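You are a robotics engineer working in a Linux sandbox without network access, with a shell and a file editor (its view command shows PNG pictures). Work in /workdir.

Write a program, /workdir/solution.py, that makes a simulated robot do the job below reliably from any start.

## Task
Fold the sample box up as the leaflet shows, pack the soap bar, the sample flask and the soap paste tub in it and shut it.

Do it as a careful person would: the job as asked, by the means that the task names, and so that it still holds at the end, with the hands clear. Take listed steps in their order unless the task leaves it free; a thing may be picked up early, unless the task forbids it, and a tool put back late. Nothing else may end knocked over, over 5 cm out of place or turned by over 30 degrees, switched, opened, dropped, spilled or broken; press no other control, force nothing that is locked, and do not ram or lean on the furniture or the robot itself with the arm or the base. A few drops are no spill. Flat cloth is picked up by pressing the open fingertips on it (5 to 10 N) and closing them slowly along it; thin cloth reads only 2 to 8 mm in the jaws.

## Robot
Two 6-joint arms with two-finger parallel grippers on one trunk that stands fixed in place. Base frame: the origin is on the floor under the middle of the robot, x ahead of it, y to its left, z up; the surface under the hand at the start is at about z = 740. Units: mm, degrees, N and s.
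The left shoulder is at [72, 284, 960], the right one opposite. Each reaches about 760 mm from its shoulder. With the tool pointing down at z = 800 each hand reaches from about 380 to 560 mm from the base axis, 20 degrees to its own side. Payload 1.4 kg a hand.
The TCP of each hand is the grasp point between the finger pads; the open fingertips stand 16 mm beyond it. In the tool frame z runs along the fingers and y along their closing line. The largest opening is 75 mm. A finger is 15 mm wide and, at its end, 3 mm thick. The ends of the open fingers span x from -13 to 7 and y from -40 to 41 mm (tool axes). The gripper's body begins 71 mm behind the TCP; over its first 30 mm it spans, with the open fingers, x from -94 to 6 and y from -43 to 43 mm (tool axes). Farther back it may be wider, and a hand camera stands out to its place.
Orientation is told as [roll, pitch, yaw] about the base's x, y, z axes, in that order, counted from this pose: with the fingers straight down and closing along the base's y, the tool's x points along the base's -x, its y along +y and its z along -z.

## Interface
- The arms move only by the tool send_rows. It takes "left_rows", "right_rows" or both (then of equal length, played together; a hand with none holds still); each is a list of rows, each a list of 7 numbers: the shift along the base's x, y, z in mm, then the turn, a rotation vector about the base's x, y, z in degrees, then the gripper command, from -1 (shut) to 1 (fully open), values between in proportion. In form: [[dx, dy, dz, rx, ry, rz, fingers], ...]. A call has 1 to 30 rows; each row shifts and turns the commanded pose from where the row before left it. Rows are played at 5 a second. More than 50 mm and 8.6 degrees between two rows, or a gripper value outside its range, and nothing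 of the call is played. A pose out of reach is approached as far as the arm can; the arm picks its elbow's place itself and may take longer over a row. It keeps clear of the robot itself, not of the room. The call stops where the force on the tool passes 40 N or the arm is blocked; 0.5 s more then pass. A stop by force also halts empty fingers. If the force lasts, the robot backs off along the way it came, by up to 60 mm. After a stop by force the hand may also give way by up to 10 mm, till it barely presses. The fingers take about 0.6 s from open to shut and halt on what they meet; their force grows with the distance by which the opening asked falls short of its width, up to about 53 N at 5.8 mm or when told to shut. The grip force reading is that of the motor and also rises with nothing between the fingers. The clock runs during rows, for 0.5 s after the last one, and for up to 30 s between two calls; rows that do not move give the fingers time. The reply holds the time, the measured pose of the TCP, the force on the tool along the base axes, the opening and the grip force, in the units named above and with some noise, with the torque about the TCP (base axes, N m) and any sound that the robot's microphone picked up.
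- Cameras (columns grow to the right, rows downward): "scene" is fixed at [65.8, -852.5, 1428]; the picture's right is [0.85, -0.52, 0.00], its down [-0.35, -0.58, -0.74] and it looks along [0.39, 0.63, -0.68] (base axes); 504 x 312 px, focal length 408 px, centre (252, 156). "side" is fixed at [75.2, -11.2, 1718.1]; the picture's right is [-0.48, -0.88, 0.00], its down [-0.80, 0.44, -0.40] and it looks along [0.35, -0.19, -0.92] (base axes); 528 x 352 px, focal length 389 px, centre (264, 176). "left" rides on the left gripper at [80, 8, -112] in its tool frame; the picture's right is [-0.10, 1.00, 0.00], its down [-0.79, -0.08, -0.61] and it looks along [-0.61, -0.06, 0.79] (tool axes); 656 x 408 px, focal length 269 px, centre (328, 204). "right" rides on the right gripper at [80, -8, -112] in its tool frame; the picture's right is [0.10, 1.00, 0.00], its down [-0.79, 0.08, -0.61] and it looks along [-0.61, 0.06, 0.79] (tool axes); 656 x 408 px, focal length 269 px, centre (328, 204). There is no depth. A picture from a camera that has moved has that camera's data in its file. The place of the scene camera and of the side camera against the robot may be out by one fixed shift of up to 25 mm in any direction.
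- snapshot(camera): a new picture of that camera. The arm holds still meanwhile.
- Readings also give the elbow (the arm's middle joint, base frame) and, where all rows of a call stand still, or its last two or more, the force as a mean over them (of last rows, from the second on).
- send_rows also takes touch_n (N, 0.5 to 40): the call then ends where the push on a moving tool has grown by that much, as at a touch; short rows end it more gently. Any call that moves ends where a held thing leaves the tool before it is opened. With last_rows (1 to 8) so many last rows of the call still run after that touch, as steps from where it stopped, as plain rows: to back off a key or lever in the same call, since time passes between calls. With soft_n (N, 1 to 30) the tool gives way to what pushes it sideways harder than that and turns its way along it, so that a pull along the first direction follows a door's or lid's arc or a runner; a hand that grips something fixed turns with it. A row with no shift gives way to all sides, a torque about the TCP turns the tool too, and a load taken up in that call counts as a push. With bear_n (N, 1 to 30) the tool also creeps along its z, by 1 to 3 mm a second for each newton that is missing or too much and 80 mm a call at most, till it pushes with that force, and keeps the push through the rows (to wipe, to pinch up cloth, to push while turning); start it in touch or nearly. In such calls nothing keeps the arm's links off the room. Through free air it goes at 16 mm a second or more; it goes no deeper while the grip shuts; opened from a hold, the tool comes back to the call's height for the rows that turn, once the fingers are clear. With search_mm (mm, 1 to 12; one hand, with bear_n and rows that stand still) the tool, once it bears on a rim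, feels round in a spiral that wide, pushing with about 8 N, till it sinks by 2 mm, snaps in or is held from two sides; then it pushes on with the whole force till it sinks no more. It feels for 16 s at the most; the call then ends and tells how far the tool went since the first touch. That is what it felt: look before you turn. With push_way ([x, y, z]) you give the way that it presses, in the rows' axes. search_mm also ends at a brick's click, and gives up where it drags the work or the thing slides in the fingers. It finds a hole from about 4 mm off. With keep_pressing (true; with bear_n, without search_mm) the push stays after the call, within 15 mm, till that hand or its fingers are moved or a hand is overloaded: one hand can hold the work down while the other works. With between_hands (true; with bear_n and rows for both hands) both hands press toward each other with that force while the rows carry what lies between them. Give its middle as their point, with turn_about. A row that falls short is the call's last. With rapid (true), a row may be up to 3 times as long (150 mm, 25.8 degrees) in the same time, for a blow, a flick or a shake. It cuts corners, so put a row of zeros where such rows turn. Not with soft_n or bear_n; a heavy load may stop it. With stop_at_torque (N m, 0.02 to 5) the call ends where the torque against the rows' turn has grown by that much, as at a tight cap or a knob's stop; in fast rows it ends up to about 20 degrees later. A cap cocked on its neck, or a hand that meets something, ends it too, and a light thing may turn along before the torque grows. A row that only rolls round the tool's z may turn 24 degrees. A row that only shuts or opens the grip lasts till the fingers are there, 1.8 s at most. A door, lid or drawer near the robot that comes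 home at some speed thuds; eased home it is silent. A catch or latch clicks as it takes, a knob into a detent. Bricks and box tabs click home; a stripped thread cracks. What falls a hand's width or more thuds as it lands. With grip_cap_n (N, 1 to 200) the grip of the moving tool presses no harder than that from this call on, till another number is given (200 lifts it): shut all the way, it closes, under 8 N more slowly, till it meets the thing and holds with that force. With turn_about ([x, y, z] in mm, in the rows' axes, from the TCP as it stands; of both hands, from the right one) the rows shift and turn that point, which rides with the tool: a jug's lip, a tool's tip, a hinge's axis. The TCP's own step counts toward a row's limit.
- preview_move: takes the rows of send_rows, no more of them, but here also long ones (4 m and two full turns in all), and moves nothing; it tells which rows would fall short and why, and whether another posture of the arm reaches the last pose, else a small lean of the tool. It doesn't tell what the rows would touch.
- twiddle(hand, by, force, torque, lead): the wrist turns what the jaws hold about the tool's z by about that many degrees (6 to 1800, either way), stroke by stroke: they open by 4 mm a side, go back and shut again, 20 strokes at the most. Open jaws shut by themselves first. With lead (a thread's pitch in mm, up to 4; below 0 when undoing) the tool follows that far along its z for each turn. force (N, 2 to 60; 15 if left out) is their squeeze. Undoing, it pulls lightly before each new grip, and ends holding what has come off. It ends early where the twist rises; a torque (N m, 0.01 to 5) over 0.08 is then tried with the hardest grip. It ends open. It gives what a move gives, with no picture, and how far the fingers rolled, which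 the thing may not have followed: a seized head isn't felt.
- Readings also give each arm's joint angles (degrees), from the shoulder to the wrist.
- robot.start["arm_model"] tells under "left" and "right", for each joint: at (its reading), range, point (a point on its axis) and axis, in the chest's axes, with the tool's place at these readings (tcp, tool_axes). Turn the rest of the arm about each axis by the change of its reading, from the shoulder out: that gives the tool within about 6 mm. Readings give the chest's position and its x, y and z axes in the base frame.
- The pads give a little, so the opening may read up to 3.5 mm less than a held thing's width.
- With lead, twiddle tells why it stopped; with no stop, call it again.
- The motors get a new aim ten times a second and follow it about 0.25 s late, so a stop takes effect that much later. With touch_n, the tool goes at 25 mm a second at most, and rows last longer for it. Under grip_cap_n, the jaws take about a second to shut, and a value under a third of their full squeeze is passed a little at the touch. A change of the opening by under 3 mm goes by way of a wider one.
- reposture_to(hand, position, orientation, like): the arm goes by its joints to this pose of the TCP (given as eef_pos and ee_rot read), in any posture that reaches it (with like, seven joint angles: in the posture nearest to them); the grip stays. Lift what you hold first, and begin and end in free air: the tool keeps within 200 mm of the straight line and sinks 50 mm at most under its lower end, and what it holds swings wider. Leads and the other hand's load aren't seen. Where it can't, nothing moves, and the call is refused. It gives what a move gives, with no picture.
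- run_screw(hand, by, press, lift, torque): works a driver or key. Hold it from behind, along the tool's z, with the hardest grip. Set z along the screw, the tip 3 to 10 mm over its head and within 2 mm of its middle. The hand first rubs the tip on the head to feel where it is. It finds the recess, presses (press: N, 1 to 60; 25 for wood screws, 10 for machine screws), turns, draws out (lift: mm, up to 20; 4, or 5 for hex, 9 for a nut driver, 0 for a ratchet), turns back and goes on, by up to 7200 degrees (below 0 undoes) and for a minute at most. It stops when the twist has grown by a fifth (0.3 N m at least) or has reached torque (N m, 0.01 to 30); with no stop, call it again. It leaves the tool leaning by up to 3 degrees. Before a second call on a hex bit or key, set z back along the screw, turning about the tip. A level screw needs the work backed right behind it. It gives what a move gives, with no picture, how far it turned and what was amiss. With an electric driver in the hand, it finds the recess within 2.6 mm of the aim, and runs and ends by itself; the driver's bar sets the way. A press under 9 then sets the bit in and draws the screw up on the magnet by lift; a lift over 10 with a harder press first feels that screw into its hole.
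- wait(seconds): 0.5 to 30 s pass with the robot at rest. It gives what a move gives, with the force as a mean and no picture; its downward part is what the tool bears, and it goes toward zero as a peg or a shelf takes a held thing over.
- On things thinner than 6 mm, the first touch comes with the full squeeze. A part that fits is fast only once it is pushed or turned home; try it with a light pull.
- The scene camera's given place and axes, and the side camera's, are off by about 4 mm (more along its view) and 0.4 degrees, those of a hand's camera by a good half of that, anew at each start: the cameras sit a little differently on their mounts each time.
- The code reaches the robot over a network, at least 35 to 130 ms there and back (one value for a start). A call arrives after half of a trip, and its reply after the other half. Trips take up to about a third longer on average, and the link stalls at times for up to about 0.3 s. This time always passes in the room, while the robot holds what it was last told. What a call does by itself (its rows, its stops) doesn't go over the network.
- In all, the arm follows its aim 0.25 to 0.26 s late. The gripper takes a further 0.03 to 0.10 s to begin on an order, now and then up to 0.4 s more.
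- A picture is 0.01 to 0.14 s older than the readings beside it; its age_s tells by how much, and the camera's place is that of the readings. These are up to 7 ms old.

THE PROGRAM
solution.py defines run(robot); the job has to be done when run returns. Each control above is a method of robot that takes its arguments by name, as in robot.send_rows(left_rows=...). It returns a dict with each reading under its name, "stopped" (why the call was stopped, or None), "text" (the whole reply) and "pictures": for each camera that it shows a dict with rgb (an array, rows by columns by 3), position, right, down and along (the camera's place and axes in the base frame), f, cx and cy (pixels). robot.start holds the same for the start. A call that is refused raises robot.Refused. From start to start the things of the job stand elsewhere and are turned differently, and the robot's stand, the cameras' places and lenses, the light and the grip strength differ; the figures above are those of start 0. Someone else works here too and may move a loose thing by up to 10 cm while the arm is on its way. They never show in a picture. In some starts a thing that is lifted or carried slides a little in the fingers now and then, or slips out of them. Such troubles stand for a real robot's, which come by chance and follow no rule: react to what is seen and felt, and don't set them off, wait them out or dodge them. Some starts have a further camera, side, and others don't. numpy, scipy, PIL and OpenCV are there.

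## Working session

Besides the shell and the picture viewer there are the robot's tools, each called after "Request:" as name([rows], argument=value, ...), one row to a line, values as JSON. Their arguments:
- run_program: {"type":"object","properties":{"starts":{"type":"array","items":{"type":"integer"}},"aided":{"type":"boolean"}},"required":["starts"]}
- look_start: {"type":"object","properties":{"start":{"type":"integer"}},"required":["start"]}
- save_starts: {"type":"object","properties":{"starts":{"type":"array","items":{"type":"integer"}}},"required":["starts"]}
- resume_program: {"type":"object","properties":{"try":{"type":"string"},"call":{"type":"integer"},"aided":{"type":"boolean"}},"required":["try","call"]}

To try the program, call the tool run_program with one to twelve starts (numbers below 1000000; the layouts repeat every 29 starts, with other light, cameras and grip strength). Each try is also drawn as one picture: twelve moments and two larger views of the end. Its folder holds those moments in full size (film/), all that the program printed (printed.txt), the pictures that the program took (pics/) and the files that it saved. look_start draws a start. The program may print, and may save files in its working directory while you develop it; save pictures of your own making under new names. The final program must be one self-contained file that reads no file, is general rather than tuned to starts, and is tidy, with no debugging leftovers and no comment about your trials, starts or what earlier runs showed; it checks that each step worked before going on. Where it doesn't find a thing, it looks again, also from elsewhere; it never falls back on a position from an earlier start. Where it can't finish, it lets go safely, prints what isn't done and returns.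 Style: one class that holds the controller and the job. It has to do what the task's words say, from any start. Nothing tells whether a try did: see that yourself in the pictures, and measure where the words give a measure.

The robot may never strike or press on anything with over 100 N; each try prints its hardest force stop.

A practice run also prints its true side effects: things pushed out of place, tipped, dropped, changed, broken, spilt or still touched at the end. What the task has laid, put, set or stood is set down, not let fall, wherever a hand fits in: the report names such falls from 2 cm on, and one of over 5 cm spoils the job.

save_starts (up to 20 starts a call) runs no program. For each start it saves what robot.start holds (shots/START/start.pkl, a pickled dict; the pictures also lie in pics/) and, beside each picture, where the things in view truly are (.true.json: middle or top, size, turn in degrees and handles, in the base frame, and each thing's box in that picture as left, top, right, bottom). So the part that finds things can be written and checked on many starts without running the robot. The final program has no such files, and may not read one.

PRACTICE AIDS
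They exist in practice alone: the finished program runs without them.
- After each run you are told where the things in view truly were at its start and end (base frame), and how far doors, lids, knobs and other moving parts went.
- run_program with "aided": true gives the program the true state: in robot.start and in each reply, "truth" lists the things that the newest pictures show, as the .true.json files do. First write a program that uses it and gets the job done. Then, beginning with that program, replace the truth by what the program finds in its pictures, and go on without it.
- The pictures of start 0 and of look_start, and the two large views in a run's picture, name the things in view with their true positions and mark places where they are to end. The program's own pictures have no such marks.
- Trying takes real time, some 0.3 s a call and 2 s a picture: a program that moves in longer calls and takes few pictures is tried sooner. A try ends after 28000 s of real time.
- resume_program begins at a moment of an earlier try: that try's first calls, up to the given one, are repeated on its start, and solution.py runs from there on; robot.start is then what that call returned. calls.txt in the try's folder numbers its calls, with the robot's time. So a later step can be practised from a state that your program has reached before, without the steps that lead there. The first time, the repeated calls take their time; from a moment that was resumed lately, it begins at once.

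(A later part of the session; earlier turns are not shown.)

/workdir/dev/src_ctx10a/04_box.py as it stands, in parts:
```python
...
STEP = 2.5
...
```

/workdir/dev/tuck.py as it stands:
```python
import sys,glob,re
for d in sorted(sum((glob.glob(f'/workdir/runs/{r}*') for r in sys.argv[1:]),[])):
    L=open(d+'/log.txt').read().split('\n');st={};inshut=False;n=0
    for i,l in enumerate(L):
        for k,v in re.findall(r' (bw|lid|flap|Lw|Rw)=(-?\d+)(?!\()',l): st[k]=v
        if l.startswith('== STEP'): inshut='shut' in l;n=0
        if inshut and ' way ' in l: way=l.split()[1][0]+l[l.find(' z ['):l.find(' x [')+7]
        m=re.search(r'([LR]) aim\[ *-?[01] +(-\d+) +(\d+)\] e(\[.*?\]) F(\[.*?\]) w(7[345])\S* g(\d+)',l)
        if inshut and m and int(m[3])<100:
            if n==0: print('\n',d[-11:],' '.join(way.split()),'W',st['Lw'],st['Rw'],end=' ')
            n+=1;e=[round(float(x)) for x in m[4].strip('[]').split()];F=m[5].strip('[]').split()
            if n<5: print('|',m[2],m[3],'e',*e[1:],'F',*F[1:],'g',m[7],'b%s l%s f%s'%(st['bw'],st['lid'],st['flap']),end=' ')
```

```bash
cd /workdir; cat > dev/tk <<'E'
#!/bin/bash
# dev/tk run_start step [n] : tuck part of a shut step
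W=400 dev/st $1 $2 | sed -E 's/ (ask|bar|tub|let)\([^)]*\)//g; s/ [LR]be=[0-9]+//g' | awk -v N=${3:-9} '/\[-?[01] -[34][0-9] (8[0-9]|9[0-9])\].* w7[345]\./ && !f {f=1} f{print; n++} n>N{exit}'
E
chmod +x dev/tk; for s in 32:23 38:24 41:26 41:27 43:22 45:23 50:21 62:21 58:28 ; do echo "== $s"; dev/tk 095_start${s%:*} ${s#*:} 10 | tail -7; done; grep -n "== STEP" runs/095_start32/log.txt | tail -2
```

```text
== 32:23
1007  L[0 -24 54] e[-1.6 7. 1.3] F[0 -4 4] w74.7 g2 box(405 166 741 y173 t0) bw=87 lid=84
1008  L[0 -40 60] e[0.1 7.5 2.7] F[4 -1 1] w45.9 g1 box(405 167 741 y174 t0) bw=86 flap=117 lid=82
1009  L[0 -48 58] e[-1.4 9.9 8.4] F[3 -2 5] w47.9 g12 bw=87 flap=105 lid=83
1010  L[0 -42 53] e[-0.9 3.4 11.9] F[2 -3 9] w48.1 g14 flap=104 lid=84
1011  L[0 -42 53] e[-1.1 3.5 11.8] F[0 -3 9] w48.0 g14 flap=103
1012  L[0 -42 53] e[-1.3 3.4 11.4] F[0 -4 9] w48.0 g14
1013  L[0 -42 53] e[-1.4 2.7 9.5] F[1 -4 10] w48.1 g15 flap=102 lid=85
== 38:24
941  L[0 -26 56] e[0.6 7.3 -1.5] F[-2 -2 0] w74.6 g3 Rw=92 bw=87 lid=85
942  L[0 -42 60] e[-2.7 5.1 0.5] F[-3 -2 -1] w46.9 g2 box(357 135 741 y-164 t0) flap=109 lid=83
943  L[0 -50 58] e[-2.9 7.8 2.5] F[2 -3 4] w48.2 g8 flap=94 lid=87
944  L[0 -44 53] e[-3.3 0.6 -1.2] F[2 -3 2] w46.4 g0 flap=88 lid=92
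945  L[0 -44 53] e[-3.4 0.5 -1.9] F[2 -3 2] w46.4 g0 flap=87
946  L[0 -44 53] e[-3.3 0.5 -2.8] F[2 -3 2] w46.4 g0 bw=88 lid=93
948  L[0 -44 53] e[-3.4 0.7 -3.6] F[2 -2 1] w46.4 g0 flap=86
== 41:26
1306  L[0 -24 55] e[0.2 6.2 2.1] F[2 -2 3] w74.8 g2 bw=87 lid=83
1307  L[0 -40 61] e[1.8 11.7 9.] F[2 1 2] w45.7 g1 bw=86 flap=125 lid=78
1308  L[0 -47 59] e[0.8 13.3 15.2] F[-1 -3 10] w49.3 g19 flap=112 lid=79
1309  L[0 -42 54] e[0.5 6.1 16.5] F[2 -6 15] w50.1 g23 flap=110 lid=81
1310  L[0 -41 54] e[0.5 6.1 16.] F[2 -6 15] w49.9 g23 flap=109
1311  L[0 -42 54] e[0.7 5.4 13.9] F[2 -6 15] w50.5 g25 box(361 255 741 y172 t0) flap=108 lid=83
1312  L[0 -42 54] e[0.7 5.4 13.8] F[1 -6 15] w50.5 g25
== 41:27
== 43:22
946  L[0 -26 57] e[-0.2 8.2 -0.7] F[-2 -2 0] w74.4 g2 box(373 147 741 y-155 t0) bw=87 lid=84
947  L[0 -42 60] e[-2.5 10.1 3.5] F[-3 1 0] w45.9 g1 Rw=91 bw=86 flap=118 lid=81
948  L[0 -50 58] e[-2.4 12. 6.7] F[3 -5 7] w48.5 g14 bw=87 flap=104 lid=84
949  L[0 -44 53] e[-2.7 5.5 7.2] F[2 -6 7] w48.7 g16 flap=98 lid=87
950  L[0 -44 53] e[-2.6 5.2 6.5] F[1 -5 8] w48.8 g16 flap=97
951  L[0 -44 53] e[-4.4 5. -4.2] F[1 -2 2] w45.5 g0 box(372 151 741 y-155 t0) bw=88 flap=87 iw=96 lid=93
953  L[0 -44 53] e[-4.5 5.7 -4.5] F[0 -2 1] w45.5 g0 flap=86 lid=94
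== 45:23
885  R[0 -24 56] e[-0.6 6.3 -1.5] F[-1 -6 3] w74.4 g3 box(410 -106 742 y22 t0) bw=87 lid=85
886  R[0 -39 60] e[-1.1 8.8 -0.5] F[-6 0 2] w46.1 g1 box(410 -106 741 y22 t0) flap=118 lid=83
887  R[0 -48 58] e[-0.4 12.8 13.9] F[3 -3 7] w48.8 g16 bw=86 flap=109 lid=80
888  R[0 -42 53] e[-0.6 6.6 17.1] F[0 -4 11] w48.8 g17 flap=108 lid=81
889  R[0 -42 53] e[-0.3 6. 15.3] F[1 -4 12] w49.2 g19 flap=107 lid=82
890  R[0 -42 53] e[-0.4 5.7 14.7] F[0 -4 12] w49.2 g19 box(410 -106 742 y22 t0) flap=106 lid=83
891  R[0 -42 53] e[-0.3 5.4 14.] F[0 -5 12] w49.5 g20 flap=105
== 50:21
947  L[0 -25 57] e[1.7 4.1 -0.1] F[0 -5 3] w74.1 g3 bw=87 lid=84
948  L[0 -41 61] e[0.9 3.2 -0.6] F[-1 -2 3] w46.3 g1 box(399 180 741 y-173 t0) lid=83
949  L[0 -48 59] e[0.8 5.9 4.8] F[5 -3 6] w48.2 g10 flap=99 lid=85
950  L[0 -42 54] e[0.7 -1.9 1.1] F[2 -2 2] w46.3 g0 flap=88 lid=91
951  L[0 -42 54] e[0.6 -2.1 -0.3] F[1 -1 3] w46.3 g0 lid=92
952  L[0 -42 54] e[0.8 -2.2 -1.4] F[2 -2 2] w46.3 g0 flap=87
953  L[0 -42 54] e[0.6 -2.3 -2.1] F[1 -1 3] w46.3 g0 lid=93
== 62:21
875  R[0 -26 53] e[-1.8 9.4 -0.8] F[5 -1 2] w74.3 g3 bw=87 lid=85
876  R[0 -42 60] e[-0.2 7.2 -0.6] F[5 0 0] w46.2 g1 flap=109 lid=83
877  R[0 -50 58] e[0.3 6.7 -0.2] F[-5 -3 1] w46.2 g0 flap=91 fw=89 lid=88
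878  R[0 -44 53] e[0.6 1. 0.1] F[-5 -4 1] w46.1 g0 flap=89 fw=90 lid=91
879  R[0 -44 53] e[0.9 0.9 -0.9] F[-4 -3 1] w46.1 g0 flap=88
880  R[0 -44 53] e[0.6 0.9 -1.9] F[-1 -2 3] w46.1 g0
881  R[0 -44 53] e[0.7 0.8 -2.7] F[1 -1 3] w46.1 g0 lid=92
== 58:28
1105  L[0 -24 52] e[-0.7 10. 3.2] F[-2 -1 2] w74.5 g2 lid=82
1106  L[0 -40 61] e[-6.7 19.9 11.4] F[-3 3 0] w44.6 g2 box(366 -15 741 y-162 t0) bw=88 flap=131 lid=72
1107  L[0 -47 59] e[-7. 21.9 22.2] F[2 -6 8] w48.1 g11 bw=85 flap=124 lid=74
1108  L[0 -41 54] e[-6.9 16.5 28.1] F[2 -6 10] w48.3 g12 lid=73
1110  L[0 -41 54] e[-6.5 16.5 28.5] F[1 -5 9] w48.3 g13
1111  L[-7 -25 116] e[0.6 -3.1 0.8] F[0 0 -2] w46.1 g0 bw=83 flap=85 lid=63
1112  R[0 88 4] e[6.3 1.9 -1.6] F[5 4 10] w0.0 g40 flap=84
1159:== STEP 22 pack the soap paste tub
1200:== STEP 23 shut the lid
```

```bash
cd /workdir; python3 dev/tuck.py 094 | cut -c1-230; echo; cat src/30_plan.py
```

```text
 094_start32 r z [ 0.2 0. -1. ] x [ 1. W 10 9 | -45 92 e -19 -54 F -1 0 g 0 b19 l-3 f54 | -25 78 e 53 13 F -7 0 g 0 b19 l-3 f54 | -28 46 e 51 18 F 8 0 g 0 b19 l-3 f54 | -45 92 e -12 -48 F -3 0 g 0 b19 l-3 f54 
 094_start32 r z [ 0.2 0. -1. ] x [ 1. W 10 93 | -24 78 e 50 10 F -5 1 g 0 b0 l-0 f47 | -27 48 e 51 18 F 9 0 g 0 b0 l-0 f47 | -24 78 e 62 17 F -8 0 g 0 b0 l-0 f47 | -27 41 e 64 27 F 8 -1 g 0 b0 l-0 f47 
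 094_start40 r z [ 0.5 0. -0.9] x [-0. W 10 94 | -41 95 e 0 -1 F -4 0 g 0 b87 l70 f60 | -24 79 e 9 2 F -9 3 g 2 b85 l75 f113 | -28 59 e 6 -1 F -5 0 g 3 b87 l84 f110 
 094_start43 l z [ 0. 0. -1.] x [ 1. W 95 9 | -39 92 e -1 -1 F -3 0 g 0 b87 l70 f61 | -21 77 e 10 2 F -9 2 g 3 b85 l74 f115 | -24 55 e 20 6 F -2 1 g 2 b86 l75 f124 | -53 99 e 1 -1 F -2 0 g 0 b48 l43 f82 
 094_start43 l z [ 0. 0. -1.] x [ 1. W 12 9 | -29 85 e -4 0 F -3 2 g 0 b85 l72 f84 | -22 77 e 31 2 F -2 2 g 1 b83 l63 f129 | -25 56 e 38 11 F 1 2 g 1 b83 l63 f122 | -29 85 e 28 4 F 3 1 g 4 b91 l40 f115 
 094_start43 l z [ 0. 0. -1.] x [ 1. W 12 12 | -35 88 e 1 -1 F -1 1 g 0 b85 l72 f81 | -23 77 e 33 3 F -2 3 g 0 b82 l62 f128 | -25 55 e 39 11 F 1 4 g 1 b83 l64 f125 | -35 88 e 25 2 F 2 0 g 4 b91 l40 f117 
 094_start44 l z [-0.3 0. -0.9] x [ 0. W 10 96 | -41 94 e 0 -1 F -1 0 g 0 b88 l70 f61 | -23 79 e 5 -2 F -7 4 g 3 b86 l78 f108 | -27 62 e 6 -4 F -4 2 g 3 b87 l86 f108 
 094_start48 l z [ 0. 0. -1.] x [ 1. W 97 92 | -39 93 e -2 0 F -3 1 g 0 b88 l70 f6 | -21 77 e 8 1 F -7 2 g 3 b86 l76 f112 | -24 56 e 9 2 F -4 3 g 2 b87 l85 f112 
 094_start49 l z [-0.2 0. -1. ] x [ 1. W 92 95 | -38 93 e -2 0 F -3 1 g 0 b85 l72 f61 | -21 78 e 3 2 F -10 3 g 4 b85 l76 f113 | -24 56 e 2 1 F -4 1 g 2 b87 l85 f110 
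 094_start54 l z [ 0.2 0. -1. ] x [ 1. W 100 93 | -39 93 e -1 -1 F -3 1 g 0 b86 l71 f61 | -22 78 e 7 0 F -10 2 g 4 b85 l75 f113 | -25 59 e 19 5 F 0 1 g 1 b85 l75 f124 
 094_start55 l z [-0.5 0. -0.9] x [ 0. W 9 93 | -38 95 e 0 -2 F -2 1 g 0 b85 l73 f61 | -21 79 e 3 -2 F -9 4 g 4 b86 l77 f110 | -24 62 e 4 -3 F -4 2 g 3 b87 l85 f109 

    # ---- planning

    def crease(self, name):
        """A crease's frame in the box, as the panels now stand."""
        return folded(self.angles)[PANELS[name][0]] @ flat_crease(name)

    def edge(self, name):
        """The middle of a panel's far edge, in the box."""
        return carry(self.crease(name) @ turn(EX, self.angles[name]), PANELS[name][4] * EY)

    def loose_blocks(self, box, but=(), over=12):
        """The raised panels and the samples, as blocks."""
        poses, blocks = folded(self.angles), []
        for name, (_, _, _, half, width) in PANELS.items():
            pose = poses[name] @ flat_crease(name)
            if name not in but and max(pose[2, 3], carry(pose, width * EY)[2]) > over:
                blocks.append((box @ pose, (-half, 0, -CARD / 2), (half, width, CARD / 2)))
        for name, pose in self.items.items():
            if name not in but:
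                blocks.append(sample_block(name, box @ inverse(self.box) @ pose if self.is_inside(name) else pose))
        return blocks

    def room_left(self, balls, blocks):
        """Room between an arm and the robot's body, the furniture and some more blocks."""
        return np.minimum(clearance(balls, BODY + self.room + blocks), (balls[0][..., 2] - balls[1]).min(-1) - TABLE)

    def ways_for(self, hand, stroke, box):
        """The ways in which a hand can do a stroke, the best first."""
        poses = box @ stroke.bases[:, None, None] @ stroke.keys @ stroke.grips
        q = self.joints(hand, poses)
        free = leeway(q).min(-1) * (np.abs(np.diff(q, axis=-2)).max((-1, -2), initial=0) < 110)
        base, grip = np.nonzero(free > 2)
        if not len(base):
            return []
        q, poses = q[base, grip], poses[base, grip]
        pushing = np.any(stroke.pushes, 1)
        lead, share = lead_for(hand, q[:, pushing], carry(box @ stroke.bases[base] * (1, 1, 1, 0), stroke.pushes[pushing]))
        every = np.concatenate([q, q[:, pushing] + lead], 1)
        free = np.minimum(free[base, grip], leeway(every).min(-1) + 3)
        centres, radii = arm_balls(hand, every, np.r_[stroke.widths, stroke.widths[pushing]])
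        inside = (inverse(self.table) @ poses)[..., 0, 3] - MAT[:, 0].min() - stroke.widths / 2 - 6
        blocks = self.loose_blocks(box, stroke.touches)
        room = np.min([self.room_left((centres[:, :len(pushing)], radii), blocks).min(-1),
                       clearance((centres, radii), BODY).min(-1) + 4,
                       clearance(tip_balls(poses, stroke.widths), self.room + self.loose_blocks(box, (*PANELS, *stroke.touches))).min(-1) * 2 + 8,
                       inside.min(-1, where=stroke.pushes[:, 2] < -9, initial=99)], 0)
        cost = (stroke.base_costs[base] + stroke.grip_costs[grip] + 4 * (1 - share).sum(-1)
                + tightness(free - 2, 13) + tightness(room - 1, 19)
                + sum(1.5 * (np.abs(q - miss)[..., :5].max(-1).min(-1) < 20) for miss in self.arms[hand].misses)
                + 0.35 * np.sin(self.variant * np.array([2.4 * base + SIGN[hand], 1.7 * grip])).sum(0))
        shared = np.r_[stroke.shared, stroke.shared[pushing]]
        large = centres[:, shared][:, :, radii > 7].reshape(len(q), -1, 3).astype(np.float32)
        sizes = np.tile(radii[radii > 7], shared.sum()).astype(np.float32)
        return [SimpleNamespace(hand=hand, base=stroke.bases[base[i]], grip=stroke.grips[grip[i], 0], cost=cost[i], q=q[i],
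                                keys=stroke.keys @ stroke.grips[grip[i]] @ inverse(stroke.grips[grip[i], 0]), balls=(large[i], sizes))
                for i in np.argsort(cost) if cost[i] < 99]

    def plan(self, stroke, box, second=None, under=99):
        """The best way to do a stroke; with a second stroke, the other hand's way to do that is its hold."""
        if clearance((carry(box, stroke.sweep), 0), BODY + self.room) < 4:
            return None
        best = None
        for hand in HANDS:
            ways = [way for way in self.ways_for(hand, stroke, box) if way.cost < under]
            if ways and not second:
                best, under = ways[0], ways[0].cost
            holds = self.ways_for(OTHER[hand], second, box) if ways and second else []
            for way in ways[:4] + ways[4:40:4]:
                for first in range(0, len(holds), 30):
                    some = holds[first:first + 30]
                    if way.cost + some[0].cost >= under:
                        break
                    apart = ball_distance((np.array([hold.balls[0] for hold in some]), some[0].balls[1]), way.balls)
                    costs = way.cost + np.array([hold.cost for hold in some]) + tightness(apart - 22, 40)
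                    if costs.min() < under:
                        under = costs.min()
                        best = SimpleNamespace(**{**vars(way), "cost": under, "hold": some[costs.argmin()]})
        return best

    def card_points(self, names=PANELS, changes=()):
        """Points along the edges of panels, in the box, as they now stand or with some angles changed."""
        poses = folded(self.angles | dict(changes))
        x, y = grid((-1, -0.5, 0, 0.5, 1), (0.4, 1))
        return np.concatenate([carry(poses[name] @ flat_crease(name), np.c_[x, y, 0 * x] * (*PANELS[name][3:], 0)) for name in names])

    def box_routes(self):
        """Routes along which the box can be slid, the shortest first; a sample in the way makes a route longer."""
        x, y, yaw = grid(range(-375, -170, 20), range(-330, 250, 30), range(-180, 180, 10))
        boxes = self.table @ shift(x, y, 0) @ turn(EZ, yaw)
        blocks = [BODY[1], (np.eye(4), (-60, -460, TABLE + 57), (180, 460, 1100))] + self.room
        support = carry(inverse(self.table) @ boxes, [(0, 0, 0), (0, 70, 0)])[..., 0] - MAT[:, 0].min() > (70, 34)
        boxes = np.array([self.box, *boxes[(clearance((carry(boxes, self.card_points()), 0), blocks) > 4) & support.all(-1)]])
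        samples = self.loose_blocks(self.box, (*PANELS, *filter(self.is_inside, self.items)))
        tolls = sum((clearance((carry(boxes, self.card_points()), 0), [block]) < 8 for block in samples), np.full(len(boxes), 0.5))
        tree = cKDTree(np.c_[carry(boxes, 70 * EY), 180 * boxes[:, :2, 0]])
        lengths, before = dijkstra(tree.sparse_distance_matrix(tree, 62).multiply(tolls).tocsr(), indices=0, return_predecessors=True)
        routes = {0: []}
        for i in np.argsort(lengths, kind="stable")[1:np.isfinite(lengths).sum()]:
            routes[i] = routes[before[i]] + [boxes[i]]
            yield routes[i]

    def travel(self, hand, goal, width=None):
        """Takes an arm to joint angles on a way round all that is known to be there."""
        arm, other = self.arms[hand], self.arms[OTHER[hand]]
        width, opening = (arm.width, self.reading[hand + "_width"]) if width is None else (width, width)
        blocks = self.loose_blocks(self.box) if self.box is not None else []
        others = arm_balls(OTHER[hand], other.aim, other.width)

        def room(q):
            """The room to each thing that is there."""
            tip = forward(hand, q)
            (centres, radii), (ends, sizes) = arm_balls(hand, q, opening), tip_balls(tip, opening)
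            centres = carry(arm.stand, np.concatenate([centres, ends, carry(tip, arm.load)], -2))
            balls = centres, np.r_[radii, sizes + 4, np.full(len(arm.load), 22)]
            return np.stack([ball_distance(balls, others) - 10, (centres[..., 2] - balls[1]).min(-1) - TABLE,
                             *(clearance(balls, [block]) for block in BODY + self.room + blocks)], -1)

        def lack(starts, ends):
            """By how much the room on each straight way falls short of what is wanted."""
            q = np.linspace(*np.broadcast_arrays(starts, ends), 20)
            spare = np.min([room(end) - 3 + np.abs(q - end).max(-1, keepdims=True) / 3 for end in (arm.aim, goal)], 0)
            return np.maximum(np.minimum(spare, 22) - room(q), 0).max((0, -1))

        stops = [*detour(hand, arm.aim, goal, lack), goal] if lack(arm.aim, goal) > 0.5 else [goal]
        return self.swing(hand, stops, width)
```

```bash
cd /workdir; W=400 dev/st 095_start42 31 | sed -E 's/ (ask|bar|tub|let)\([^)]*\)//g; s/ [LR]be=[0-9]+//g' | grep -v sure | cut -c1-170 | head -50; W=400 dev/st 095_start56 23 | sed -E 's/ (ask|bar|tub|let)\([^)]*\)//g' | grep -v sure | cut -c1-170 | tail -32
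```

```text
== STEP 31 shut the lid
 way left cost 2.94 base [0. 81.5 1.4] z [-0.3 0. -1.] x [-0.8 -0.5 0.2]
 way right cost 0.03 base [0. 81.5 1.4] z [0. 0. -1.] x [-1. 0. 0.]
1103  R[-22 -24 70] e[-2.5 -0.1 -0.7] F[1 -1 2] w0.2 g34
 vis chk [-0.2 0.3 -0.2]
1105  R[-22 -25 31] e[-1.2 1.2 -0.2] F[0 0 2] w0.2 g34
1106  R[-22 -25 25] e[-3.5 -0.1 -0.3] F[2 0 7] w0.2 g34
1107  R[-22 -25 25] e[-3.8 -0.5 -1.1] F[0 -2 8] w0.2 g34
1108  R[-22 -24 25] e[-4.1 -0.7 -1.7] F[1 -1 11] w0.2 g34
1109  R[-22 -24 25] e[-4.2 -0.9 -2.1] F[0 0 13] w0.2 g34
1110  R[-22 -24 25] e[-4.6 -0.7 -2.5] F[1 -1 16] w0.2 g34
1111  R[-22 -24 25] e[-5. -0.7 -2.8] F[-1 -3 17] w0.2 g34
1112  L[0 151 65] e[-2.1 2. 3.] F[1 0 1] w0.0 g36
1113  L[0 121 55] e[-2. 0.6 3.9] F[-1 0 2] w0.0 g36
1115  L[0 77 84] e[1.3 -2.7 4.7] F[-1 3 -1] w0.0 g37 bw=66 lid=58
1116  R[-22 -24 25] e[-3.7 1.6 -0.8] F[-1 -2 4] w0.2 g34
1117  R[-22 -54 70] e[-1.6 1.5 -1.7] F[1 1 -2] w0.2 g34 bw=67
1118  R[-72 -351 306] e[0.2 1.5 1.7] F[0 1 -2] w0.2 g34 box(333 11 741 y6 t0)
1121  L[0 11 84] e[-0.3 -1.8 6.5] F[-3 4 3] w0.0 g36 box(336 -46 741 y3 t0) bw=70
1122  L[0 11 84] e[-0.1 -2. 5.8] F[0 3 6] w0.0 g36
1123  L[0 11 84] e[1. -2.7 5.5] F[1 3 8] w0.0 g36 bw=71
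1124  L[0 11 84] e[1.3 -3.7 4.1] F[3 3 8] w0.0 g37 Rw=93 bw=72
1125  R[0 -65 120] e[4.8 -22. 5.3] F[-1 -9 7] w45.0 g0 box(335 -46 741 y3 t0) flap=137
1126  R[0 -55 107] e[4.1 -29.7 14.9] F[0 -11 11] w45.0 g0 box(335 -46 742 y3 t0) flap=136
1127  R[0 -55 107] e[5.7 -13. 8.1] F[1 -14 14] w44.6 g0 box(336 -45 750 y3 t6) bw=71 flap=139
1128  R[0 -55 107] e[-14.7 19.2 -17.8] F[1 -2 3] w45.7 g0 box(341 -91 741 y11 t0) bw=31 flap=146 lid=62
1129  R[0 -55 107] e[1.5 -0.7 -2.] F[0 -1 -2] w45.7 g0 box(343 -102 741 y10 t0) bw=38 flap=79 lid=49
1130  R[0 -55 95] e[0.6 -2.4 -3.9] F[0 -1 2] w45.7 g0
1131  L[0 26 99] e[2. 3.2 -5.5] F[2 -2 -1] w0.0 g36
1132  L[0 94 23] e[-4.9 -3.8 5.1] F[2 1 1] w0.0 g36
1133  L[0 88 9] e[-1.2 -0.9 5.2] F[-4 2 2] w0.0 g36
1134  L[0 88 9] e[-1.1 -0.8 0.2] F[-4 1 1] w0.0 g37
1135  L[0 88 3] e[1.6 0.6 -1.1] F[-4 2 5] w0.0 g36
1136  L[0 88 3] e[1.9 1.3 -2.2] F[-2 1 10] w0.0 g36
1137  L[0 88 3] e[1.8 1.3 -2.7] F[-1 1 12] w0.0 g36
1138  L[0 88 3] e[2.1 1.7 -3.] F[-2 1 15] w0.0 g37
1139  L[0 88 3] e[2.1 1.9 -3.3] F[-2 1 19] w0.0 g36
1140  L[0 88 3] e[2.1 2.3 -3.7] F[-2 1 21] w0.0 g36
1141  R[0 -37 89] e[-1.1 -0.7 -2.5] F[-5 -4 -1] w74.4 g0 Rw=92 bw=28 lid=39
1142  R[0 -23 77] e[6.2 31.4 2.9] F[-4 -4 0] w74.4 g0 Rw=91 bw=24 lid=32
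1143  R[0 -37 89] e[-2.3 2. -2.3] F[-4 -3 0] w74.4 g0 bw=29 lid=38
1144  R[0 -23 77] e[4.1 21.5 1.3] F[-4 -4 0] w74.4 g0 bw=24 lid=34
1145  R[0 -37 89] e[-2. 1.8 -3.] F[-5 -4 1] w74.4 g0 box(343 -101 741 y10 t0) bw=28 lid=38
1146  R[0 -23 77] e[2.6 12.3 -1.4] F[-4 -3 0] w74.4 g0 Rw=90 bw=24 lid=35
1147  R[0 -24 72] e[1.1 13.4 -6.9] F[5 4 -1] w74.4 g0 bw=23
1148  R[0 -26 66] e[0.7 11.5 -6.1] F[4 4 -1] w74.4 g0 bw=24
1149  R[0 -26 59] e[1.1 10.6 -4.1] F[4 4 0] w74.4 g0 bw=26 lid=36
1150  R[0 -42 60] e[0.7 17.7 3.5] F[4 3 -2] w46.3 g0 Rw=89 bw=32 lid=41
1151  R[0 -50 58] e[-2.8 -0.7 -4.6] F[-5 -4 1] w46.3 g0
1152  R[0 -44 53] e[-0.8 -1. -5.4] F[-5 -4 1] w46.3 g0 bw=31
864  L[123 -44 309] e[2.6 4.7 4.] F[-2 1 2] w74.6 g0
 vis obs 2s [1.5 -0.9 0.4]
 way left cost 4.55 base [0. 0. 0.] z [-0.1 0. -1.] x [-0. -1. -0.]
 way right cost 3.84 base [45. 0. 2.8] z [-0. -0.6 -0.8] x [-0.5 0.7 -0.6]
866  R[45 -5 32] e[6.3 3.1 -4.8] F[-3 -9 -2] w0.0 g45
 vis chk [-0.6 -0.7 0.8]
868  R[45 -5 13] e[3.3 -1.6 4.4] F[0 0 3] w0.0 g44
869  R[45 -5 13] e[-1.3 -0.7 0.5] F[-1 -2 2] w0.0 g45
870  R[45 -5 7] e[-0.3 2.3 -1.3] F[1 1 5] w0.0 g45 box(391 276 741 y170 t0) bw=0
871  R[45 -5 7] e[-0.2 2.4 -1.6] F[2 4 7] w0.0 g44
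872  R[45 -5 7] e[-0.1 2.3 -2.2] F[1 0 9] w0.0 g44
873  R[45 -5 7] e[0.1 2.8 -2.6] F[2 4 10] w0.0 g45
874  R[45 -5 7] e[0.4 3.4 -4.7] F[2 3 13] w0.0 g44
875  R[45 -5 7] e[0.7 3.6 -5.3] F[3 7 12] w0.0 g44
876  L[-85 222 51] e[1.9 5.2 -1.4] F[0 -1 2] w30.6 g0 box(391 277 741 y170 t0)
 vis chk [0.1 1.4 0.6]
878  L[-85 222 22] e[0.2 5. 2.4] F[-1 0 2] w30.6 g0
879  L[-85 222 22] e[0.5 6.2 0.4] F[2 -3 2] w2.5 g20 Lw=95
880  L[-85 119 138] e[-3.9 11.3 -8.1] F[3 7 -6] w2.8 g20 Lw=84 box(383 282 751 y179 t6) bw=15 lid=51
882  L[-85 190 92] e[6.6 9.5 -4.2] F[5 0 -2] w2.8 g20 Lw=92 box(374 274 743 y173 t1) bw=17 lid=16
883  L[-85 190 92] e[6.5 8.8 -4.5] F[0 0 -1] w29.5 g0 box(374 274 741 y173 t0) bw=6 lid=20
884  L[-85 169 126] e[2.1 6.6 -0.8] F[0 1 -2] w29.5 g0
885  R[44 -6 7] e[-1.7 -1.4 -2.1] F[3 6 4] w0.0 g45 box(375 274 741 y173 t0)
886  L[111 -45 309] e[1.4 3.4 1.9] F[-2 -1 2] w29.5 g0
887  R[44 16 32] e[-2.4 -0.2 2.] F[-3 -8 -1] w0.0 g44 box(375 273 741 y173 t0)
889  R[-6 622 301] e[0.6 1.3 1.5] F[-2 1 2] w0.0 g44
892  R[4 132 150] e[4.5 0.6 -2.1] F[2 7 -1] w74.9 g0
895  R[21 618 301] e[-0.6 0.5 1.6] F[-2 0 3] w74.9 g0
896  L[31 121 89] e[1.1 6.3 -0.3] F[5 -2 0] w74.7 g0
898  L[94 -55 309] e[3.4 5. 2.9] F[-1 0 2] w74.7 g0
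 vis obs 10s [-0.9 2.2 0.3] bw=19(6) lid=3(20) flap=66(59) Lw=96(92)
MARK 23 call 898
```

```bash
cd /workdir; cat > dev/ang.py <<'E'
import sys,re,glob
# true angles at the start of the steps whose words match
for d in sorted(sum((glob.glob(f'/workdir/runs/{r}*') for r in sys.argv[2:]),[])):
    st={};cur=None
    for l in open(d+'/log.txt'):
        if l.startswith(' vis') or ' vis ' in l[:12]: continue
        for k,v in re.findall(r' (bw|lid|flap|Lw|Rw|Ls|Rs|Lfe|Rfe|Lbe|Rbe|fw|iw|wt)=(-?\d+)(?![\d(])',l):
            st[k]=int(v)
            if cur: cur[k]=max(cur.get(k,-999),int(v))
        if l.startswith('== STEP') and sys.argv[1] in l:
            print(d[-11:],l.split()[2],' '.join(f'{k}{st.get(k,0)}' for k in 'Ls Rs Lfe Rfe Lbe Rbe fw iw bw lid'.split()),end=' ');cur={'x':0};tilt=0
        if cur:
            for t in re.findall(r'box\([^)]* t(\d+)\)',l): tilt=max(tilt,int(t))
        if cur and l.startswith('MARK'):
            print('| max',' '.join(f'{k}{cur.get(k)}' for k in 'fw iw bw lid'.split() if k in cur),'tilt',tilt,'| end',' '.join(f'{k}{st.get(k,0)}' for k in 'Ls Rs fw iw bw lid'.split()));cur=None
E
python3 dev/ang.py "back wall" 095 094; python3 dev/ang.py "roll" 095 094
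```

```text
094_start31 20 Ls89 Rs89 Lfe90 Rfe90 Lbe88 Rbe89 fw90 iw96 bw0 lid0 | max iw97 bw18 lid47 tilt 7 | end Ls89 Rs89 fw90 iw97 bw7 lid19
094_start32 17 Ls89 Rs89 Lfe90 Rfe90 Lbe89 Rbe88 fw89 iw92 bw0 lid0 | max bw66 lid1 tilt 0 | end Ls89 Rs89 fw89 iw92 bw29 lid0
094_start32 24 Ls89 Rs89 Lfe90 Rfe90 Lbe89 Rbe88 fw89 iw93 bw2 lid0 | max  tilt 0 | end Ls89 Rs89 fw89 iw93 bw2 lid0
094_start32 25 Ls89 Rs89 Lfe90 Rfe90 Lbe89 Rbe88 fw89 iw93 bw2 lid0 | max bw66 lid2 tilt 0 | end Ls89 Rs89 fw89 iw93 bw29 lid-1
094_start32 27 Ls89 Rs89 Lfe90 Rfe90 Lbe89 Rbe88 fw89 iw93 bw9 lid-1 | max bw65 lid3 tilt 0 | end Ls89 Rs89 fw89 iw93 bw28 lid0
094_start38 18 Ls89 Rs90 Lfe90 Rfe90 Lbe88 Rbe88 fw89 iw94 bw0 lid0 | max fw90 bw65 lid7 tilt 1 | end Ls89 Rs90 fw89 iw94 bw27 lid-1
094_start40 17 Ls89 Rs89 Lfe90 Rfe90 Lbe89 Rbe89 fw89 iw93 bw0 lid0 | max bw62 lid6 tilt 0 | end Ls89 Rs90 fw89 iw93 bw26 lid-1
094_start41 24 Ls89 Rs89 Lfe90 Rfe90 Lbe89 Rbe88 fw89 iw96 bw0 lid0 | max bw51 lid7 tilt 2 | end Ls89 Rs89 fw89 iw96 bw19 lid-1
094_start43 17 Ls89 Rs89 Lfe90 Rfe90 Lbe89 Rbe89 fw89 iw93 bw0 lid0 | max bw61 lid9 tilt 0 | end Ls89 Rs89 fw89 iw93 bw25 lid-1
094_start44 19 Ls89 Rs89 Lfe90 Rfe90 Lbe89 Rbe88 fw89 iw95 bw0 lid0 | max bw55 lid6 tilt 1 | end Ls89 Rs89 fw89 iw95 bw20 lid-1
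094_start48 19 Ls89 Rs89 Lfe90 Rfe90 Lbe88 Rbe88 fw89 iw96 bw0 lid0 | max fw90 bw64 lid5 tilt 0 | end Ls90 Rs89 fw90 iw96 bw27 lid-1
094_start49 19 Ls89 Rs89 Lfe90 Rfe90 Lbe88 Rbe86 fw89 iw90 bw0 lid0 | max bw62 lid7 tilt 0 | end Ls89 Rs89 fw89 iw90 bw25 lid-1
094_start52 27 Ls89 Rs89 Lfe90 Rfe90 Lbe88 Rbe88 fw89 iw95 bw0 lid0 | max bw65 lid7 tilt 1 | end Ls90 Rs89 fw89 iw95 bw27 lid-1
094_start54 23 Ls89 Rs89 Lfe90 Rfe90 Lbe89 Rbe88 fw90 iw97 bw0 lid0 | max iw98 bw55 lid10 tilt 2 | end Ls90 Rs89 fw90 iw98 bw22 lid-1
094_start55 20 Ls89 Rs89 Lfe90 Rfe90 Lbe88 Rbe88 fw89 iw96 bw0 lid0 | max bw20 lid33 tilt 9 | end Ls89 Rs89 fw89 iw96 bw7 lid13
095_start32 18 Ls89 Rs89 Lfe90 Rfe90 Lbe89 Rbe87 fw89 iw96 bw0 lid0 | max fw90 bw54 lid5 tilt 1 | end Ls89 Rs89 fw89 iw96 bw22 lid-1
095_start38 18 Ls89 Rs90 Lfe90 Rfe90 Lbe89 Rbe89 fw89 iw92 bw0 lid0 | max bw64 lid10 tilt 1 | end Ls89 Rs89 fw89 iw92 bw25 lid-1
095_start41 22 Ls89 Rs89 Lfe90 Rfe90 Lbe89 Rbe89 fw90 iw96 bw0 lid0 | max iw97 bw33 lid31 tilt 5 | end Ls89 Rs89 fw90 iw97 bw11 lid11
095_start42 21 Ls89 Rs89 Lfe90 Rfe90 Lbe89 Rbe87 fw89 iw92 bw0 lid0 | max iw93 bw62 lid3 tilt 0 | end Ls89 Rs89 fw89 iw93 bw26 lid0
095_start42 32 Ls89 Rs89 Lfe90 Rfe90 Lbe87 Rbe87 fw89 iw93 bw32 lid52 | max  tilt 0 | end Ls89 Rs89 fw89 iw93 bw32 lid52
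095_start42 33 Ls89 Rs89 Lfe90 Rfe90 Lbe87 Rbe87 fw89 iw93 bw32 lid52 | max bw42 lid65 tilt 0 | end Ls89 Rs89 fw89 iw93 bw42 lid55
095_start42 34 Ls89 Rs89 Lfe90 Rfe90 Lbe90 Rbe88 fw89 iw93 bw42 lid55 | max bw49 lid69 tilt 0 | end Ls89 Rs89 fw89 iw93 bw45 lid55
095_start42 35 Ls89 Rs89 Lfe90 Rfe90 Lbe90 Rbe88 fw89 iw93 bw45 lid55 | max bw31 lid60 tilt 0 | end Ls89 Rs89 fw89 iw93 bw31 lid53
095_start43 17 Ls89 Rs89 Lfe90 Rfe90 Lbe89 Rbe89 fw89 iw95 bw0 lid0 | max bw61 lid7 tilt 0 | end Ls89 Rs89 fw89 iw95 bw25 lid-1
095_start45 17 Ls89 Rs89 Lfe90 Rfe90 Lbe89 Rbe88 fw89 iw94 bw0 lid0 | max bw16 lid25 tilt 8 | end Ls89 Rs89 fw89 iw94 bw3 lid8
095_start50 17 Ls89 Rs89 Lfe90 Rfe90 Lbe89 Rbe89 fw89 iw91 bw0 lid0 | max bw62 lid11 tilt 1 | end Ls89 Rs89 fw89 iw91 bw25 lid-1
095_start54 20 Ls89 Rs89 Lfe90 Rfe90 Lbe88 Rbe87 fw89 iw94 bw0 lid0 | max bw62 lid7 tilt 0 | end Ls90 Rs89 fw89 iw94 bw26 lid-1
095_start56 23 Ls89 Rs89 Lfe90 Rfe90 Lbe88 Rbe88 fw90 iw96 bw0 lid0 | max iw97 bw17 lid51 tilt 6 | end Ls89 Rs89 fw90 iw97 bw6 lid20
095_start58 23 Ls89 Rs90 Lfe90 Rfe90 Lbe89 Rbe86 fw90 iw96 bw0 lid0 | max bw62 lid1 tilt 1 | end Ls89 Rs89 fw90 iw96 bw26 lid0
095_start62 17 Ls89 Rs89 Lfe90 Rfe90 Lbe89 Rbe89 fw89 iw96 bw0 lid0 | max fw90 bw65 lid8 tilt 1 | end Ls89 Rs89 fw90 iw96 bw26 lid-1
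094_start31 14 Ls82 Rs84 Lfe89 Rfe89 Lbe89 Rbe89 fw0 iw22 bw0 lid0 | max fw91 iw126 bw1 tilt 2 | end Ls89 Rs89 fw89 iw96 bw0 lid0
094_start32 11 Ls83 Rs83 Lfe90 Rfe88 Lbe90 Rbe89 fw0 iw28 bw0 lid0 | max fw91 iw125 bw0 lid0 tilt 2 | end Ls89 Rs89 fw89 iw92 bw0 lid0
094_start38 12 Ls83 Rs81 Lfe89 Rfe88 Lbe89 Rbe89 fw0 iw20 bw0 lid0 | max fw91 iw123 tilt 0 | end Ls89 Rs89 fw89 iw94 bw0 lid0
094_start40 10 Ls84 Rs83 Lfe89 Rfe89 Lbe89 Rbe89 fw0 iw21 bw0 lid0 | max fw91 iw125 bw0 lid0 tilt 0 | end Ls89 Rs89 fw89 iw92 bw0 lid-1
094_start41 17 Ls82 Rs83 Lfe90 Rfe88 Lbe90 Rbe89 fw0 iw31 bw0 lid0 | max fw91 iw123 bw0 lid0 tilt 1 | end Ls89 Rs89 fw89 iw95 bw0 lid0
094_start43 11 Ls83 Rs82 Lfe89 Rfe89 Lbe90 Rbe89 fw0 iw20 bw0 lid0 | max fw91 iw125 bw0 lid-1 tilt 0 | end Ls89 Rs89 fw89 iw92 bw0 lid-1
094_start44 13 Ls83 Rs83 Lfe90 Rfe88 Lbe89 Rbe89 fw0 iw28 bw0 lid-1 | max fw91 iw125 bw1 tilt 1 | end Ls89 Rs89 fw89 iw95 bw0 lid-1
094_start48 11 Ls83 Rs84 Lfe90 Rfe89 Lbe89 Rbe88 fw0 iw29 bw0 lid0 | max fw91 iw126 bw0 lid-1 tilt 0 | end Ls89 Rs89 fw89 iw95 bw0 lid-1
094_start49 12 Ls82 Rs84 Lfe89 Rfe89 Lbe89 Rbe86 fw0 iw21 bw0 lid0 | max fw91 iw123 bw0 lid0 tilt 1 | end Ls89 Rs89 fw89 iw90 bw0 lid-1
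094_start52 17 Ls82 Rs81 Lfe85 Rfe84 Lbe89 Rbe88 fw0 iw28 bw0 lid0 | max fw91 iw126 bw0 lid0 tilt 1 | end Ls89 Rs89 fw89 iw95 bw0 lid0
094_start54 15 Ls83 Rs83 Lfe90 Rfe88 Lbe89 Rbe89 fw0 iw21 bw0 lid-1 | max fw91 iw124 bw0 lid-2 tilt 1 | end Ls89 Rs89 fw90 iw97 bw0 lid-2
094_start55 14 Ls83 Rs82 Lfe89 Rfe89 Lbe89 Rbe89 fw0 iw21 bw0 lid0 | max fw91 iw123 bw0 tilt 0 | end Ls89 Rs89 fw89 iw95 bw0 lid0
095_start31 15 Ls83 Rs83 Lfe89 Rfe86 Lbe89 Rbe89 fw0 iw30 bw0 lid0 | max fw22 iw149 bw1 lid0 tilt 2 | end Ls82 Rs84 fw14 iw85 bw0 lid0
095_start31 16 Ls82 Rs84 Lfe89 Rfe88 Lbe89 Rbe89 fw14 iw85 bw0 lid0 | max fw12 lid-1 tilt 0 | end Ls82 Rs82 fw12 iw85 bw0 lid-1
095_start31 17 Ls82 Rs82 Lfe89 Rfe88 Lbe88 Rbe89 fw12 iw85 bw0 lid-1 | max  tilt 0 | end Ls82 Rs81 fw12 iw85 bw0 lid-1
095_start31 18 Ls82 Rs81 Lfe89 Rfe88 Lbe88 Rbe89 fw12 iw85 bw0 lid-1 | max fw11 tilt 0 | end Ls82 Rs80 fw11 iw85 bw0 lid-1
095_start31 19 Ls82 Rs80 Lfe89 Rfe88 Lbe88 Rbe89 fw11 iw85 bw0 lid-1 | max fw12 bw0 tilt 1 | end Ls82 Rs79 fw12 iw85 bw0 lid-1
095_start32 12 Ls83 Rs83 Lfe89 Rfe88 Lbe89 Rbe87 fw0 iw33 bw0 lid0 | max fw91 iw125 lid0 tilt 0 | end Ls89 Rs89 fw89 iw95 bw0 lid0
095_start38 12 Ls83 Rs84 Lfe89 Rfe89 Lbe89 Rbe89 fw0 iw21 bw0 lid0 | max fw91 iw124 bw0 lid-1 tilt 1 | end Ls89 Rs89 fw89 iw91 bw0 lid-1
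095_start41 14 Ls83 Rs83 Lfe88 Rfe89 Lbe89 Rbe90 fw0 iw22 bw0 lid0 | max fw91 iw122 lid0 tilt 1 | end Ls89 Rs89 fw89 iw96 bw0 lid0
095_start42 14 Ls83 Rs83 Lfe90 Rfe89 Lbe89 Rbe88 fw0 iw20 bw0 lid0 | max fw91 iw125 lid0 tilt 1 | end Ls89 Rs89 fw89 iw92 bw0 lid0
095_start43 11 Ls81 Rs84 Lfe89 Rfe88 Lbe90 Rbe89 fw-1 iw18 bw0 lid0 | max fw91 iw125 bw0 lid-1 tilt 1 | end Ls89 Rs89 fw89 iw94 bw0 lid-1
095_start45 11 Ls84 Rs83 Lfe89 Rfe89 Lbe89 Rbe88 fw0 iw19 bw0 lid0 | max fw91 iw125 lid0 tilt 1 | end Ls89 Rs89 fw89 iw93 bw0 lid0
095_start50 11 Ls83 Rs83 Lfe90 Rfe89 Lbe89 Rbe89 fw0 iw21 bw0 lid0 | max fw91 iw126 bw0 lid-1 tilt 0 | end Ls89 Rs89 fw89 iw90 bw0 lid-1
095_start54 13 Ls82 Rs82 Lfe86 Rfe88 Lbe89 Rbe88 fw0 iw23 bw0 lid0 | max fw91 iw123 bw1 lid-1 tilt 1 | end Ls89 Rs89 fw89 iw94 bw0 lid-1
095_start56 15 Ls83 Rs83 Lfe88 Rfe89 Lbe89 Rbe89 fw0 iw35 bw0 lid0 | max fw91 iw124 bw0 lid0 tilt 1 | end Ls89 Rs89 fw89 iw96 bw0 lid0
095_start58 11 Ls83 Rs75 Lfe89 Rfe89 Lbe90 Rbe88 fw0 iw26 bw0 lid0 | max fw94 iw86 bw1 lid0 tilt 1 | end Ls81 Rs77 fw53 iw47 bw0 lid0
095_start58 12 Ls81 Rs77 Lfe90 Rfe89 Lbe89 Rbe88 fw53 iw47 bw0 lid0 | max fw92 iw138 bw1 lid0 tilt 1 | end Ls83 Rs77 fw54 iw77 bw0 lid0
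095_start58 14 Ls83 Rs77 Lfe89 Rfe89 Lbe89 Rbe87 fw54 iw77 bw0 lid0 | max fw91 iw126 lid0 tilt 1 | end Ls89 Rs89 fw89 iw95 bw0 lid0
095_start62 11 Ls83 Rs83 Lfe89 Rfe89 Lbe89 Rbe89 fw0 iw23 bw0 lid0 | max fw91 iw126 bw0 lid0 tilt 0 | end Ls89 Rs89 fw89 iw95 bw0 lid0
```

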